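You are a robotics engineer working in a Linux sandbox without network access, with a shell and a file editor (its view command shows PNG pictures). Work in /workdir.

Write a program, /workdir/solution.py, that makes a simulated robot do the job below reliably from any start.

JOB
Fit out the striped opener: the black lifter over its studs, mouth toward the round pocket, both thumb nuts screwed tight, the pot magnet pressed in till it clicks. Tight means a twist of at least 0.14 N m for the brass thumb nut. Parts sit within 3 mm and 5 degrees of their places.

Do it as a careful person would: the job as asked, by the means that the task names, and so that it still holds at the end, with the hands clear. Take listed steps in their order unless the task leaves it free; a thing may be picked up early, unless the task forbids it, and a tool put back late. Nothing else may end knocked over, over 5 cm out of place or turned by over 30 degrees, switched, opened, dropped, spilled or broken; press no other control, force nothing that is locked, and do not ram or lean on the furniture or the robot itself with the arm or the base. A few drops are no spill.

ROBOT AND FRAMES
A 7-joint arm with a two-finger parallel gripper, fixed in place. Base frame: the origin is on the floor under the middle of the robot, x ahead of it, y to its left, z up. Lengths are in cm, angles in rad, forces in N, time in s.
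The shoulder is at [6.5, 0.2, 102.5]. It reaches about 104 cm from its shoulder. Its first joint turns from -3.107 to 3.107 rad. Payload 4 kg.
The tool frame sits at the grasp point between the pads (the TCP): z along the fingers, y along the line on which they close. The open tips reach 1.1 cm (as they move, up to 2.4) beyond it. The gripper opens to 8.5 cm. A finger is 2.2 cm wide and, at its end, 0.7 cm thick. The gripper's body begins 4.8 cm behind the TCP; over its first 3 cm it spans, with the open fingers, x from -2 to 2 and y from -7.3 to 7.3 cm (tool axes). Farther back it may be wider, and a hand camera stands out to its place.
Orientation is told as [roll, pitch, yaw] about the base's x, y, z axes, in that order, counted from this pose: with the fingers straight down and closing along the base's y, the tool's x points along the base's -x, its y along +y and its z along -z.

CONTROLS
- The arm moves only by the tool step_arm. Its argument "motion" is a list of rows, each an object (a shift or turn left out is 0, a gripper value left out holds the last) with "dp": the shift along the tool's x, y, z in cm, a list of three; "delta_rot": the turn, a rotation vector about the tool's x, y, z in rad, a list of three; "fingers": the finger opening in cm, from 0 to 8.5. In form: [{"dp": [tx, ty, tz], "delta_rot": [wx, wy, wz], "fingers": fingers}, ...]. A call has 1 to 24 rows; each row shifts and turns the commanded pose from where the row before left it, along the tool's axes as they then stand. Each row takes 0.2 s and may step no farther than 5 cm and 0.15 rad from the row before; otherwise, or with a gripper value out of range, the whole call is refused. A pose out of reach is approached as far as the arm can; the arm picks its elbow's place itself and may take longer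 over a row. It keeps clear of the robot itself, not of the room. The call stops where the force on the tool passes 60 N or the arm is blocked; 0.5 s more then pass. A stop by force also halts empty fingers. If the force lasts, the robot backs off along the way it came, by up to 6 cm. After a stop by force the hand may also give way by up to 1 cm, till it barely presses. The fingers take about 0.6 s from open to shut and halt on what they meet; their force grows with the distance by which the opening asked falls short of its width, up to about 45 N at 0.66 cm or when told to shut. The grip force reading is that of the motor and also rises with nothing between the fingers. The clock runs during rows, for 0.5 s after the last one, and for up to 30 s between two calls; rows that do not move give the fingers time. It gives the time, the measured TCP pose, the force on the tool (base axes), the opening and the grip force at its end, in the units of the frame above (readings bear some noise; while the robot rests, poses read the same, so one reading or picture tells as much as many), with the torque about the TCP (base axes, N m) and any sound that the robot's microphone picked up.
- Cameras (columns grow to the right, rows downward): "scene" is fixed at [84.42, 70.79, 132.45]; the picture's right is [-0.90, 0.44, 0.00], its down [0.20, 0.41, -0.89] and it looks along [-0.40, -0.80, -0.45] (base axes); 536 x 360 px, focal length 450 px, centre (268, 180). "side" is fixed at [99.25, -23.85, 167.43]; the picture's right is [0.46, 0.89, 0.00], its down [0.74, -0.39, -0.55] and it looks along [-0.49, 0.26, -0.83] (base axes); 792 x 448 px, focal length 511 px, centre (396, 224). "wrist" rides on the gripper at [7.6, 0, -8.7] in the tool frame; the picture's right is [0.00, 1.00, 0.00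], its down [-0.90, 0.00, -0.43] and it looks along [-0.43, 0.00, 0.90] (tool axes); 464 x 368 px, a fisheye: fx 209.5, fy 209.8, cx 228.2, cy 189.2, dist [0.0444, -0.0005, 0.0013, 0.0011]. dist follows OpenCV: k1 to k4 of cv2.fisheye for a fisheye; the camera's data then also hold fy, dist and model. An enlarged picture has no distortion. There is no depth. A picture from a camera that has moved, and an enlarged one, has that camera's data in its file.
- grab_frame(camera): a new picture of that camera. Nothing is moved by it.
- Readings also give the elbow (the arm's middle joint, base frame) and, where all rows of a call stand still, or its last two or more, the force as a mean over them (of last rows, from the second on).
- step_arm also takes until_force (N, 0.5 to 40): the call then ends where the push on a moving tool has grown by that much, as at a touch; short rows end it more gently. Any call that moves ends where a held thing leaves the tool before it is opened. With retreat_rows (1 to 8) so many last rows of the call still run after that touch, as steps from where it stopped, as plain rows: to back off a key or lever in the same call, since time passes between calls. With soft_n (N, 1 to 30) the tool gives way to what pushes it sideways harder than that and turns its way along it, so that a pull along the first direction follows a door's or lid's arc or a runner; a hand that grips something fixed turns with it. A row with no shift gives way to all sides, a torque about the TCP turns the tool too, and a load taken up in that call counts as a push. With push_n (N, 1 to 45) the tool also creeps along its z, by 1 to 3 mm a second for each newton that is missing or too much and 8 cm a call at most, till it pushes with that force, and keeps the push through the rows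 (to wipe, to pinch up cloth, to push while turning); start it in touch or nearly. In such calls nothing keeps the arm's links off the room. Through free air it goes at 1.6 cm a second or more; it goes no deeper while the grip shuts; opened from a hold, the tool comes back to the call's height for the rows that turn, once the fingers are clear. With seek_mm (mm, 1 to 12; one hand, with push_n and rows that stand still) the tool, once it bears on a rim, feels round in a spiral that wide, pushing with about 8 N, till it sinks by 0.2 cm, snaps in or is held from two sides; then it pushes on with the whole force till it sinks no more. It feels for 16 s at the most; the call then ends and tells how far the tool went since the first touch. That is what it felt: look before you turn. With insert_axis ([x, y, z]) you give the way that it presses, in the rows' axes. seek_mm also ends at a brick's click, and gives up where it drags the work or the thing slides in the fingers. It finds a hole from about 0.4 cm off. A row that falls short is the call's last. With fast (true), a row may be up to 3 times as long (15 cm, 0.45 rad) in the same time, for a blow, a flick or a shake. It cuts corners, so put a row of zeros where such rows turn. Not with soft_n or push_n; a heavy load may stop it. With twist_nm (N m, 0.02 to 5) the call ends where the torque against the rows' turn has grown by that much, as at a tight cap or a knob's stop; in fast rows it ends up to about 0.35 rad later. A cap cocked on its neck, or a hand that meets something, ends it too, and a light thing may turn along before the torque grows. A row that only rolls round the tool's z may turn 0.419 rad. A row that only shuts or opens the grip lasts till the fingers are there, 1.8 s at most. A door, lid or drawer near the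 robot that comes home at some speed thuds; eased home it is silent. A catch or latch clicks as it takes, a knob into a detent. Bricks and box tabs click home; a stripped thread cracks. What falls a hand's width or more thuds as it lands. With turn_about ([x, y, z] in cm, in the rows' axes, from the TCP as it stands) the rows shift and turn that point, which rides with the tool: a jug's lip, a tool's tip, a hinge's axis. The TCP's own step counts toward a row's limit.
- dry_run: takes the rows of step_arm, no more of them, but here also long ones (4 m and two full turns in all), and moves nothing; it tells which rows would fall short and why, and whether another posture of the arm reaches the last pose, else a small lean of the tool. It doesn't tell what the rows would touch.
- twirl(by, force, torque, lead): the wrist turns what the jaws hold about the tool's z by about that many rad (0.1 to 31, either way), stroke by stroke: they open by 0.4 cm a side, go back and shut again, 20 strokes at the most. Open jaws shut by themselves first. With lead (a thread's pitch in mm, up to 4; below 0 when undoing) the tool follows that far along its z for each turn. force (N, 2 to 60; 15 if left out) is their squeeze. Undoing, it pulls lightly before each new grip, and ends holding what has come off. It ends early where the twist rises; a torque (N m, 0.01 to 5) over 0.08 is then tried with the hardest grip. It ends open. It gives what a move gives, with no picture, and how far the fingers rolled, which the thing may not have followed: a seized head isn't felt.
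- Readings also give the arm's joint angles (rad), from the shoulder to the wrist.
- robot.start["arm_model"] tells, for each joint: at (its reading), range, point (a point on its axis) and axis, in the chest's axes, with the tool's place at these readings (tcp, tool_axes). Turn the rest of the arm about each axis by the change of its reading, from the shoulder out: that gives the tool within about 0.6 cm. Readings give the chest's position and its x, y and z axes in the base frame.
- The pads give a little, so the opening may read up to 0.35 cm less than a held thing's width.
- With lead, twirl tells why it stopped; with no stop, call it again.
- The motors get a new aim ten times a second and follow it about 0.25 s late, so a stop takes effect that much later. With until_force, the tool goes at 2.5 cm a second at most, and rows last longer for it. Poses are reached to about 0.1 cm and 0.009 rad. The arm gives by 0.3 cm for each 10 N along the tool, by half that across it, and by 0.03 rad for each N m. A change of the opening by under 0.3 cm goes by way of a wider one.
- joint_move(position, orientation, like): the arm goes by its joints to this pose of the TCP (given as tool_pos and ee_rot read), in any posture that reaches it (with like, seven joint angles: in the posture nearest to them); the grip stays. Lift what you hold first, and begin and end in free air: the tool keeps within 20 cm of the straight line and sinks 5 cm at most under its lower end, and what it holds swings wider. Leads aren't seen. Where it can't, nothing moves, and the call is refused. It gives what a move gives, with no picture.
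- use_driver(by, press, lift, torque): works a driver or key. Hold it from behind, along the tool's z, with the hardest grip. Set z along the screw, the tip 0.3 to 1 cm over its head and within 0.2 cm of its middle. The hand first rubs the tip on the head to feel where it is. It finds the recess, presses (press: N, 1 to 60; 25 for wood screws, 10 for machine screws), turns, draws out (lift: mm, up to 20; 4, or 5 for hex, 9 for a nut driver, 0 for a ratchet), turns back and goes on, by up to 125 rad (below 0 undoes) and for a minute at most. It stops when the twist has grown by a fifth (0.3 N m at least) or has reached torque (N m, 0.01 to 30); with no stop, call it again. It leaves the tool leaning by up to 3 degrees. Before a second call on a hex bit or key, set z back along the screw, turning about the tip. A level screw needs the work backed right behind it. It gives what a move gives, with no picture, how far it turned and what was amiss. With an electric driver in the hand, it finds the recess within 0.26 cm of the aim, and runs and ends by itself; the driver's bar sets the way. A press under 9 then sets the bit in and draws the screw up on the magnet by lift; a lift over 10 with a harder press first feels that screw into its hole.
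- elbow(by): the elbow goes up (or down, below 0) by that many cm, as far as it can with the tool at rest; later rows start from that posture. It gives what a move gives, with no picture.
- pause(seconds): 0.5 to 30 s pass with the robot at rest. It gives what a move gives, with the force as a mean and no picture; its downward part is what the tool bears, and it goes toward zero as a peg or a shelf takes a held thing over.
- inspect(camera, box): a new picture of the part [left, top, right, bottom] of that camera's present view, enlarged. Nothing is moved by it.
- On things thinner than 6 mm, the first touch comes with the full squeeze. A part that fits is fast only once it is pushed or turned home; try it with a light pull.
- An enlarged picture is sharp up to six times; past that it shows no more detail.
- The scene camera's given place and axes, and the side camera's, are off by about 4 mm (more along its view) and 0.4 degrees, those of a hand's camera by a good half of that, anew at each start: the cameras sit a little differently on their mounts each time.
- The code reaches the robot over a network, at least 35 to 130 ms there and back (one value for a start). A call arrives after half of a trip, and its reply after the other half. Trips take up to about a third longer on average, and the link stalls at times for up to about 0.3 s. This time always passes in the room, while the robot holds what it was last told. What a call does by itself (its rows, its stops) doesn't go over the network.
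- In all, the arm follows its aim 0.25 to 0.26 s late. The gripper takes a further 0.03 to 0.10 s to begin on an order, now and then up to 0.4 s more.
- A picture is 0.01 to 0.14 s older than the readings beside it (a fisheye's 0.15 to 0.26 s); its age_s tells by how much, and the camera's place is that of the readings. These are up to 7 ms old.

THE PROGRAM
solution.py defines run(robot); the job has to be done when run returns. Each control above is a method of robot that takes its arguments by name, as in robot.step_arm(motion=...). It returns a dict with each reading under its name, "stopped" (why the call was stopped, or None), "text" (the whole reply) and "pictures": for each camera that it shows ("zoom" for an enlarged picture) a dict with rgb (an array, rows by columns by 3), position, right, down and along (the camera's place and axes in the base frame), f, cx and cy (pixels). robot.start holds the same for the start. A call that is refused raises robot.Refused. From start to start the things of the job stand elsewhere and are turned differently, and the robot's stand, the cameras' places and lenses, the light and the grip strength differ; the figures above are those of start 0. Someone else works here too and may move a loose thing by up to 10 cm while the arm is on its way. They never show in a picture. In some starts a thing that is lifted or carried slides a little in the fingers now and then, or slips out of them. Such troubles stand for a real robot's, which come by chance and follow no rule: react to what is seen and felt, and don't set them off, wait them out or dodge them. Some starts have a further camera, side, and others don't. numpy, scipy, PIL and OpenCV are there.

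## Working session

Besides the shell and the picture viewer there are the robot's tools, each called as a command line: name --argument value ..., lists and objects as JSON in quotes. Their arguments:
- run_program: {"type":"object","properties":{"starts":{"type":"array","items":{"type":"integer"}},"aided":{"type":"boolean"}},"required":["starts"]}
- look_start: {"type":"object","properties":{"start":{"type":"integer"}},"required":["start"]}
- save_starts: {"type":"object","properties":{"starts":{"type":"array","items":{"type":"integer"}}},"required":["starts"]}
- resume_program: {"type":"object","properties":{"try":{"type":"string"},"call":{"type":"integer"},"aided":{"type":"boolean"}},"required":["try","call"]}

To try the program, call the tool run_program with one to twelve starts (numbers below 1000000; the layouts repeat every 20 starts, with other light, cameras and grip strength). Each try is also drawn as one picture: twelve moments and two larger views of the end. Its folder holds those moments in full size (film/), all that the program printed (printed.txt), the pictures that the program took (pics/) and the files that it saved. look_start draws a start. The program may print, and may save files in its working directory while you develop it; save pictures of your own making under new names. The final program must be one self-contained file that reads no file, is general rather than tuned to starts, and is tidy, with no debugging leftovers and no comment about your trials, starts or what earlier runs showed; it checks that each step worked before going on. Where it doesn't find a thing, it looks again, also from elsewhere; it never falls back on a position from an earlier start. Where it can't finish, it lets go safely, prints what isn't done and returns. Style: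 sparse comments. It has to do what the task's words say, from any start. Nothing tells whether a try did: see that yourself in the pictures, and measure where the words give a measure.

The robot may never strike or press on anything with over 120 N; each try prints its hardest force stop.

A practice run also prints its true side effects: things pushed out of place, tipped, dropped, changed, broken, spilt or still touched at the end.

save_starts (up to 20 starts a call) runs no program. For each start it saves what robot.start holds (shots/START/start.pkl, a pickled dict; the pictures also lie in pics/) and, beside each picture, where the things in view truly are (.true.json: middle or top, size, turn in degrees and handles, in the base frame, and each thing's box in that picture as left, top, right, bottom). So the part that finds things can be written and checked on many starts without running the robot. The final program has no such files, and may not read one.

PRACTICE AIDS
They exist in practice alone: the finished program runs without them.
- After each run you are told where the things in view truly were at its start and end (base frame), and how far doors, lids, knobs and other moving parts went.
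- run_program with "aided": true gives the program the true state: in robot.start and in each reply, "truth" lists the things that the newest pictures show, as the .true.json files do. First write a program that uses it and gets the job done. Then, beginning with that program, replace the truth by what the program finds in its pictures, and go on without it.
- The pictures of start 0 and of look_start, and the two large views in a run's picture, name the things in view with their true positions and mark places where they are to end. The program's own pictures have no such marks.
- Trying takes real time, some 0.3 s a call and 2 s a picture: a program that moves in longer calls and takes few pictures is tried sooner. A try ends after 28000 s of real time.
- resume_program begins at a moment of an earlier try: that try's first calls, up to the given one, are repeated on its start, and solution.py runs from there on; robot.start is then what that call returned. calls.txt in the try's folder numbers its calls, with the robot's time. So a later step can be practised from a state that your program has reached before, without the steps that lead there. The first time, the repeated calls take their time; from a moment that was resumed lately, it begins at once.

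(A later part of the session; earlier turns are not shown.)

```bash
cd /workdir && sed -n 830,1242p solution.py
```

```text
            if side == 0:
                pose, score = best_fit(views, bench, part, flat)
                if score > .7 and pose.tilt < .1:
                    break
        else:
            pose, score = best_fit(views, bench, part, flat + tipped)
        score -= bench.doubt(part, pose) + .05 * len(self.failed_at(pose))
        if score < .42 or not self.may_be(part, pose, views):
            return None
        if pose.tilt < (.08 if part.round else .03):
            level = Pose.level(pose.p, pose.yaw)
            pose = fit(views, part.edges, level, [.2, .2, .2, FIXED, FIXED, .05], (.12, .08))[0]
        return pose

    def search_around(self, part, lead, rejected, tries):
        """Measures the best hits about lead, itself a hit, till one of them is the part."""
        for _ in range(tries):
            hits = self.overlook(part, *self.opener.into(lead[1].p)[:2], 26, 12) + [lead]
            hits = [pose for score, pose in distinct(hits, part.radius)
                    if score > .33 and all(gap(pose, other) > 1.5 for other in rejected)]
            if not hits:
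                return None
            if gap(hits[0], lead[1]) > 3:
                self.overlook(part, *self.opener.into(hits[0].p)[:2], 26, 12)
            pose = self.measure(part, hits[0])
            if pose is not None:
                self.loose = [(p, other) for p, other in self.loose if gap(pose, other) > (2 if part.round else 3)]
                return pose
            rejected.append(hits[0])

    def locate(self, part, near):
        """Looks where the part was last, then over the whole bench, then again from other places."""
        rejected = []
        pose = None if near is None else self.search_around(part, (0, Pose(near)), rejected, 3)
        for places in self.SWEEPS if pose is None else ():
            hits = distinct([hit for x, y in places for hit in self.overlook(part, x, y, 32, 19)], part.radius)
            for lead in [hit for hit in hits if all(gap(hit[1], other) > 1.5 for other in rejected)][:4]:
                pose = self.search_around(part, lead, rejected, 2)
                if pose is not None:
                    return pose
        if pose is None:
            raise Setback('it was not found')
        return pose

    # Gripping and carrying

    def holds(self, part, pose, pitch):
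        """(closing line, width, middle, normal, level): the finger tips have to stay above level along normal."""
        x, y, z = pose.R.T
        if part.round:
            foot = pose.p[2] - part.rest_height(pose.R)
            floor = max(foot + (.22 if abs(pitch) > .4 else .5), self.opener.p[2] + BENCH + .22)
            ring = np.c_[disc(0, 0, 1, 36), np.zeros(36)]
            lines = [(unit(way - z * (way @ z)), part.width) for way in ring if abs(way @ z) < .25]
            lines += [(s * z, np.ptp(part.corners[:, 2])) for s in (1, -1) if abs(z[2]) < .25]
            return [(way, width, pose.p, UP, floor) for way, width in lines]
        if z[2] > -.5:
            return [(s * y, part.width, pose.p, z, z @ pose.p - .3) for s in (1, -1)]
        lip = pose.out([1.75 + 1.1 * np.cos(pitch), 0, -.3])
        return [(s * y, LIP_WIDTH, lip, x, x @ pose.p + 1.75) for s in (1, -1)]

    def grasps(self, part, pose, pitches):
        """(cost, tool pose, width, opening) for the grips at these pitches. A round part has none that collide."""
        bench, failed, flat = self.bench(), self.failed_at(pose), abs(pose.R[2, 2]) > .9
        for pitch in pitches if len(failed) % 3 < 2 or not part.round else ():
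            sideways, raised = (0, .3, -.3, .55, -.55), (0, .25, .5)
            if part.round and abs(pitch) > .4:
                sideways, raised = (-.9 if pitch > 0 else .1 if flat else -.25,), (0,) if flat else raised
            for y, width, middle, normal, level in self.holds(part, pose, pitch):
                x = unit(np.cross(UP, y))
                R = np.array([x, y, np.cross(x, y)]).T @ turn([0, pitch, 0])
                n = normal @ R
                for aside, higher, play in itertools.product(sideways, raised, (1.3, .6)) if n[2] < -.3 else ():
                    tips = normal @ middle - aside * n[0] - 1.1 * abs(n[0]) - width / 2 * abs(n[1])
                    tool = Pose(middle + R @ [-aside, 0, (level + higher - tips) / n[2] - finger_reach(width)], R)
                    points = np.vstack([hand_points(width + play), hand_points(width)[:72]])
                    cost = bench.crowding(tool.out(points)) + sum(self.arm.strain(tool.moved(UP * z)) for z in (0, 3))
                    if part.round and cost > 15:
                        continue
                    cost += 2 * abs(aside - sideways[0]) + 6 * higher + .8 * (play < 1)
                    cost += 3 * (n[2] > -.7 and not part.round)
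                    cost += sum(2 for other in failed if np.linalg.norm(other.R - R) < .4)
                    yield cost, tool, width, width + play

    def pick(self, part, pose, tool, width, opening):
        arm, y = self.arm, tool.R[:, 1]
        self.failures.append((pose, tool))
        rise = unit(UP - y * y[2])
        above = tool.moved(rise * (min(2 * part.rest_height(pose.R), 3) + .6))
        arm.travel(above, self.clear_height, fingers=opening, still=2)
        view = arm.look(pose.p, part.radius + 2)
        seen, match = fit([view], part.edges, pose, [.3, .3, .03, .01, .01, .03], (.3, .15, .08))
        if match.mean() < (.45 if pose.tilt < .3 else .33):
            raise Setback('it has moved', pose.p)
        tool, above = (seen @ pose.inverse() @ at for at in (tool, above))
        arm.settle(above, .08)
        if not arm.move(tool.moved(.15 * rise), step=.6, until_force=5):
            raise Setback('something is in the way of the fingers', pose.p)
        arm.settle(tool, .08)
        arm.grip(0)
        if not width - .45 < arm.width < width + .3:
            arm.grip(opening)
            raise Setback('the grip missed', pose.p)
        self.failures.pop()
        centred = seen.moved(-arm.tool.R[:, 1] * arm.tool.into(seen.p)[1])
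        view = arm.look(seen.p, part.radius + 2)
        gripped, _ = fit([view], part.edges, centred, [.3, .3, .01, .003, .003, .03], (.3, .15, .08))
        self.held, self.in_hand = part, arm.tool.inverse() @ gripped

    def check_hold(self):
        if self.arm.width < .9 or 'left the tool' in self.arm.reply['text']:
            self.held = None
            raise Setback('it slipped out', self.arm.tool.p)

    def carry(self, tool, **options):
        """Takes the held part to the tool pose, just clear of what lies on the way and not along the bench's edge."""
        arm, bench, least = self.arm, self.bench(), self.opener.p[2] + BENCH + 1.8
        load = np.vstack([self.in_hand.out(self.held.body), hand_points(round(arm.width, 1))])
        start, end = self.opener.into([arm.aim.p, tool.p])
        inward = arm.aim.moved(self.opener.R[:, 1] * max(min(end[1] + .3 * abs(end[0] - start[0]), 0) - start[1], 0))
        stops = [arm.aim, inward, tool] if gap(arm.aim, inward) > 2.5 else [arm.aim, tool]
        way, needed = [arm.aim] + [pose for a, b in zip(stops, stops[1:]) for pose in between(a, b, 1.5)], []
        for pose in way:
            points = pose.out(load)
            needed.append(pose.p[2] + .7 + (np.maximum(bench.height(points, 1.2), least) - points[:, 2]).max())
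        needed = [arm.aim.p[2]] + needed + [tool.p[2]]
        way = [Pose([*pose.p[:2], min(max(needed[:i + 4]), max(needed[max(i - 1, 0):]))], pose.R)
               for i, pose in enumerate(way)]
        arm.move(*way, tool, step=2., still=2, **options)
        arm.aim = Pose(arm.tool.p, arm.aim.R)
        self.check_hold()
        if np.linalg.norm(arm.tool.p - tool.p) > 1.5:
            raise Setback('the hand does not get to its place', arm.tool.p)

    def look_at_held(self):
        """Measures where the part now is between the fingers."""
        part, tool = self.held, self.arm.tool
        known = tool @ self.in_hand
        views = [self.arm.look(known.p, part.radius + 2)]
        pose, match = fit(views, part.edges, known, [.2, .2, .01, .003, .003, .02], (.15, .08), tool.R)
        starts = [tool @ Pose(self.in_hand.p + [x, 0, z], turn([0, pitch, 0]) @ self.in_hand.R)
                  for x, z, pitch in itertools.product((0, -.5, .5), (0, .5), (0, -.3, .3))]
        slid, other = max((fit(views, part.edges, start, [.5, .1, .5, .02, .3, .02], (.4, .25, .15, .08), tool.R)
                           for start in starts), key=lambda result: evidence(result[1]))
        if other.mean() > match.mean() + .08:
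            pose, match = slid, other
        self.in_hand = tool.inverse() @ pose
        return match.mean()

    def set_down(self, R):
        """Lays the held part on a free spot of the bench, with the hand at the rotation R but for its yaw."""
        arm, part, bench, options = self.arm, self.held, self.bench(), []
        open_hand, here = hand_points(arm.width + 1.3), self.opener.into(arm.tool.out(self.in_hand.p))[:2]
        spots = [here] + [(x, y) for x in (-33, -29, -25, -22, 22, 25) for y in (-7, -3, 1, 5, 8)]
        for (x, y), yaw in itertools.product(spots, np.arange(24) * PI / 12):
            tool = Pose([0, 0, 0], turn(UP * yaw) @ R)
            lowest = min((tool @ self.in_hand).out(part.corners)[:, 2].min(), tool.out(open_hand)[:, 2].min() - .15)
            place = self.opener.out([x, y, BENCH])
            tool = tool.moved(place - tool.out(self.in_hand.p) * [1, 1, 0] - lowest * UP)
            pose = tool @ self.in_hand
            cost = bench.crowding(tool.out(open_hand)) + arm.strain(tool) + .02 * np.hypot(*(here - [x, y]))
            cost += sum(weight for margin, weight in ((.5, 20), (2.5, 3), (4, 1))
                        if bench.height(pose.out(part.body), margin).max() > place[2] + .2)
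            cost += 3 * abs(pose.R[:, 2] @ unit(place * [1, 1, 0])) + 5 * (not (-8 < y < 10 and -36 < x < 27))
            cost += .2 * max(np.hypot(*place[:2]) - 62, 0)
            options.append((cost, tool))
        tool = min(options, key=lambda option: option[0])[1]
        self.carry(tool.moved(UP * .6))
        arm.move(tool.moved(-.3 * UP), step=.15, until_force=2.5)
        near, self.held = arm.tool.out(self.in_hand.p), None
        arm.grip(arm.width + 1.3)
        arm.shift(UP * 4, step=1.)
        return near

    def drag_clear(self, part, pose):
        """Draws a cornered part toward open space, with the shut finger tips resting lightly on it."""
        arm, bench, corners = self.arm, self.bench(), pose.out(part.corners)
        foot, top = corners[:, 2].min(), corners[corners[:, 2] > corners[:, 2].max() - .15].mean(0)

        def hindrance(shift):
            way = pose.p + np.linspace(.15, 1, 7)[:, None] * shift
            walls = sum(np.sum(bench.height(way, margin) > foot + .3) for margin in (.6, 1.2, 1.8, 2.4, 3))
            return walls + 3 * max(-6.5 - self.opener.into(way[-1])[1], 0)

        shift = min(np.c_[disc(0, 0, 3.5), np.zeros(24)], key=hindrance)
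        tool = min((hand(top + UP * finger_reach(0), azimuth(shift) + k * PI / 2) for k in range(4)),
                   key=lambda tool: bench.crowding(tool.out(hand_points(0))) + arm.strain(tool))
        self.failures.append((pose, tool))
        arm.travel(tool.moved(UP * 2), self.clear_height, fingers=0)
        arm.settle(tool.moved(UP * .6), .08)
        if arm.move(tool.moved(-.4 * UP), step=.15, until_force=2.5):
            raise Setback('it has moved', pose.p)
        arm.shift(shift, step=.3, push_n=3, until_force=8)
        arm.aim = arm.tool
        return pose.p + shift

    def turn_over(self, part, pose):
        """Brings a tipped part a quarter turn nearer to upright, or to a spot where that can be done."""
        options = []
        for cost, tool, width, opening in self.grasps(part, pose, (0, *self.LEANS)):
            pitch, axis = np.arcsin(tool.R[2, 0]), tool.R.T @ pose.R[:, 2]
            for end in (0, *self.LEANS):
                R = hand([0, 0, 0], 0, end).R
                tilt = np.arccos(np.clip(R[2] @ axis, -1, 1))
                if tilt < pose.tilt + .3 and (end * pitch < -.1 or abs(end) + abs(pitch) < .3):
                    options.append((cost + 7 * tilt + 4 * abs(np.sin(2 * tilt)), R, tool, width, opening))
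        if not options:
            return self.drag_clear(part, pose)
        _, R, *grasp = min(options, key=lambda option: option[0])
        self.pick(part, pose, *grasp)
        return self.set_down(R)

    def take_upright(self, part, pose, seat):
        """Grips the part so that it can be seated; tells whether there is such a grip."""
        options = []
        pitches = (0, .25, -.25, .6, .9, -.5) if pose.tilt > .3 else (0, .25, -.25)
        for cost, tool, width, opening in self.grasps(part, pose, pitches):
            askew = np.arccos(np.clip(-tool.R[:, 2] @ pose.R[:, 2], -1, 1))
            if askew < .4 and width == part.width:
                cost += 6 * askew + (0 if part.round else self.arm.strain(seat @ pose.inverse() @ tool))
                options.append((cost, tool, width, opening))
        if options:
            self.pick(part, pose, *min(options, key=lambda option: option[0])[1:])
        return bool(options)

    # Fitting

    def holding_at(self, pose):
        """Tool pose that puts the held part at pose; a round part may be turned any way about its axis."""
        tool = pose @ self.in_hand.inverse()
        if self.held.round:
            tool = Pose.level(pose.p, azimuth(pose.p) - PI - heading(tool)) @ Pose(tool.p - pose.p, tool.R)
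        return tool

    def insert(self, seat, depth):
        """Lowers the held part by depth onto its studs or into its pocket, to the pose seat in the opener's frame."""
        arm, part = self.arm, self.held
        for attempt in range(5):
            tool = self.holding_at(self.opener @ seat)
            back = -unit(tool.R[:, 0] * [1, 1, 0]) * (.8 if part is NUT else 2)
            self.carry(Pose([*(tool.p + back)[:2], self.clear_height], tool.R))
            site = arm.look(self.opener.out(seat.p), part.radius + 3)
            self.opener = fit([site], site_edges, self.opener, [.1, .1, FIXED, FIXED, FIXED, .002], (.2, .12, .08))[0]
            if self.look_at_held() < .35 or self.in_hand.R[2, 2] > -.9:
                raise Setback('it is askew in the fingers')
            tool = self.holding_at(self.opener @ seat)
            self.carry(tool.moved(UP * (depth + .9)), until_force=8)
            self.look_at_held()
            tool = self.holding_at(self.opener @ seat)
            arm.settle(tool.moved(UP * (depth + .3)))
            self.check_hold()
            arm.shift(-UP * (depth + .55), step=.15, until_force=6)
            self.check_hold()
            if arm.tool.p[2] > tool.p[2] + depth / 2 and attempt:
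                arm.take(self.robot.step_arm(motion=[{}] * 4, push_n=9, seek_mm=3), True)
                self.check_hold()
            if arm.tool.p[2] < tool.p[2] + min(depth / 2, .3):
                self.held = None
                arm.aim = arm.tool
                arm.grip(arm.width + 1.2)
                return
            arm.shift(UP * (depth + .5), step=.4)
        raise Setback('it does not go in')

    def bring(self, part, seat, depth, near):
        """Takes the part from wherever it lies to the seat."""
        for _ in range(8):
            pose = self.locate(part, near)
            off = (self.opener @ seat).inverse() @ pose
            aligned = off.tilt < .2 and (part.round or abs(off.yaw) < .1)
            if aligned and np.hypot(*off.p[:2]) < .3 and off.p[2] < depth / 2:
                return
            if self.take_upright(part, pose, self.opener @ seat):
                return self.insert(seat, depth)
            near = self.turn_over(part, pose)
            self.straighten()
        raise Setback('it would not stand upright', near)

    def inspect_seated(self, part, seat):
        """The part's pose relative to the seat, from two sides."""
        goal = self.opener @ seat
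        views = [self.view_from(hand(goal.p * [1, 1, 0] + UP * (self.clear_height + 1), azimuth(goal.p) - PI + side),
                                goal.p, part.radius + 3) for side in (.8, -.8)]
        self.opener = fit(views, opener_edges, self.opener, [.1, .1, FIXED, FIXED, FIXED, .003], (.2, .12, .08))[0]
        goal = self.opener @ seat
        pose, match = max((fit(views, part.edges, goal.moved(UP * z), [.5] * 3 + [.3] * 3, (.5, .3, .2, .12, .12, .08))
                           for z in (0, .4, .8)), key=lambda result: evidence(result[1]))
        if match.mean() < .35:
            raise Setback('it is not on its place', goal.p)
        return goal.inverse() @ pose

    def fit_lifter(self, near):
        seat = Pose(STUDS.mean(0) + 1.1 * UP)
        self.bring(LIFTER, seat, STUD_HEIGHT, near)
        off = self.inspect_seated(LIFTER, seat)
        if abs(off.p).max() > .3 or np.linalg.norm(rotation_vector(off.R)) > .07:
            raise Setback('it does not lie flat over the studs', self.opener.out(seat.p))
        self.fitted.append((LIFTER, self.opener @ seat))

    def fit_nut(self, near, stud):
        arm, seat, travel = self.arm, Pose(stud + UP * (PLATE + .85)), .62
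        self.bring(NUT, seat.moved(UP * travel), .45, near)
        for _ in range(3):
            off = self.inspect_seated(NUT, seat)
            if np.hypot(*off.p[:2]) > .3 or off.tilt > .25 or off.p[2] > travel + .3:
                raise Setback('it is not on its stud', self.opener.out(seat.p))
            lowest = self.opener.out(seat.p + UP * (finger_reach(NUT.width) - .35))
            self.run_down(lowest, np.clip(off.p[2], 0, travel))
            tight = self.tighten(lowest)
            arm.shift(UP * 3, step=1.)
            if tight and -.25 < self.inspect_seated(NUT, seat).p[2] < .17:
                self.fitted.append((NUT, self.opener @ seat))
                return
        raise Setback('it does not come tight', self.opener.out(seat.p))

    def run_down(self, lowest, height):
        """Twirls the nut down from this height till it meets the lifter; lowest is the TCP's place then."""
        arm, yaw = self.arm, azimuth(lowest) - PI
        arm.travel(hand(lowest + UP * (height + 2.2), yaw), self.clear_height, fingers=3.3)
        arm.settle(hand(lowest + UP * (height + 2.2), yaw), .08)
        if not arm.move(hand(lowest + UP * height, yaw), step=.6, until_force=6):
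            raise Setback('something is in the way of the fingers', lowest)
        for turns in range(0, 10, 2):
            arm.settle(hand(lowest + UP * max(height - PITCH * turns, .1), yaw), .06)
            arm.take(self.robot.twirl(by=4 * PI, force=15, torque=.08, lead=10 * PITCH), True)
            seated = arm.cut_short
            arm.unwind()
            if seated:
                break

    def tighten(self, lowest):
        """Tells whether the nut twice resisted a twist above TIGHT. Less is asked where the fingers slide round it."""
        arm, resisted = self.arm, 0
        for stroke, margin in enumerate((.1, .1, .1, .07, .07, .07, .07, .04, .04, .04, .04, .025, .025, .025)):
            arm.settle(hand(lowest, azimuth(lowest) - PI + .4 + .17 * (stroke % 3)), .06)
            slack = arm.twist()
            arm.grip(0)
            if abs(arm.width - NUT.width) < .3:
                missing = max(TIGHT + margin - (arm.twist() - slack), .05)
                arm.take(self.robot.step_arm(motion=[{'delta_rot': [0, 0, .04]}] * 24, twist_nm=missing), True)
                resisted += 'torque grew' in arm.reply['text']
            arm.grip(3.3)
            if resisted == 2:
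                return True
        return False

    def fit_magnet(self, near):
        arm, seat = self.arm, Pose(POCKET + UP * (.6 - POCKET_DEPTH))
        self.bring(MAGNET, seat.moved(UP * .35), .45, near)
        arm.shift(UP * 2, step=1.)
        for force in (15, 30):
            home = self.opener.out(seat.p + UP * (.6 + finger_reach(0)))
            press = hand(home, azimuth(home) - PI)
            arm.travel(press.moved(UP * 2), self.clear_height)
            arm.grip(0)
            arm.settle(press.moved(UP * 1.2), .08)
            arm.move(press.moved(-UP * 1.2), step=.15, until_force=force)
            clicked = 'snap' in arm.reply['text'] or 'click' in arm.reply['text']
            arm.shift(UP * 3, step=1.)
            off = self.inspect_seated(MAGNET, seat)
            if np.hypot(*off.p[:2]) > .4:
                break
            if off.p[2] < .15 and (clicked or force > 15):
                self.fitted.append((MAGNET, self.opener @ seat))
                return
        raise Setback('it does not click home', self.opener.out(seat.p))

    def straighten(self):
        """Takes the hand up, and the arm back into its usual posture."""
        arm = self.arm
        place = [*arm.tool.p[:2], max(arm.tool.p[2], self.clear_height + 6)]
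        arm.move(Pose(place, arm.aim.R), step=1.5)
        if abs(arm.reply['joint angles'][6]) > 2.5:
            arm.unwind()
        usual = arm.within_reach(hand(place, azimuth(place) - PI))
        arm.move(usual, fingers=8.5)
        with contextlib.suppress(self.robot.Refused):
            arm.unfold(usual)

    def withdraw(self, near=None):
        """Puts down what is held and takes the open hand clear. Returns where the part was last."""
        if self.held is not None:
            axis = self.in_hand.R[:, 2]
            try:
                near = self.set_down(hand([0, 0, 0], 0, np.clip(np.arctan2(axis[0], -axis[2]), *self.LEANS)).R)
            except (Setback, self.robot.Refused):
                near, self.held = self.arm.tool.p, None
        if self.opener is not None:
            if .3 < self.arm.width < 7 and self.arm.reply['finger_force'] > 3:
                self.arm.grip(self.arm.width + 1.2)
            self.straighten()
        return near


def run(robot):
    job = Job(robot)
    steps = [('find the opener', lambda near: job.find_opener()),
             ('put the lifter over the studs', job.fit_lifter),
             ('screw the first thumb nut tight', lambda near: job.fit_nut(near, STUDS[0])),
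             ('screw the second thumb nut tight', lambda near: job.fit_nut(near, STUDS[1])),
             ('press the magnet in', job.fit_magnet)]
    near, setbacks = None, 0
    while steps and setbacks < 15:
        name, step = steps[0]
        try:
            step(near)
            steps, near, setbacks, job.failures = steps[1:], None, 0, []
        except (Setback, robot.Refused) as setback:
            print(f'Could not yet {name}: {setback}.')
            near = job.withdraw(getattr(setback, 'near', None))
            setbacks += 1 if near is not None else 5
    job.withdraw()
    print('Not done: ' + '; '.join(name for name, _ in steps) + '.' if steps else 'The opener is fitted out.')
```

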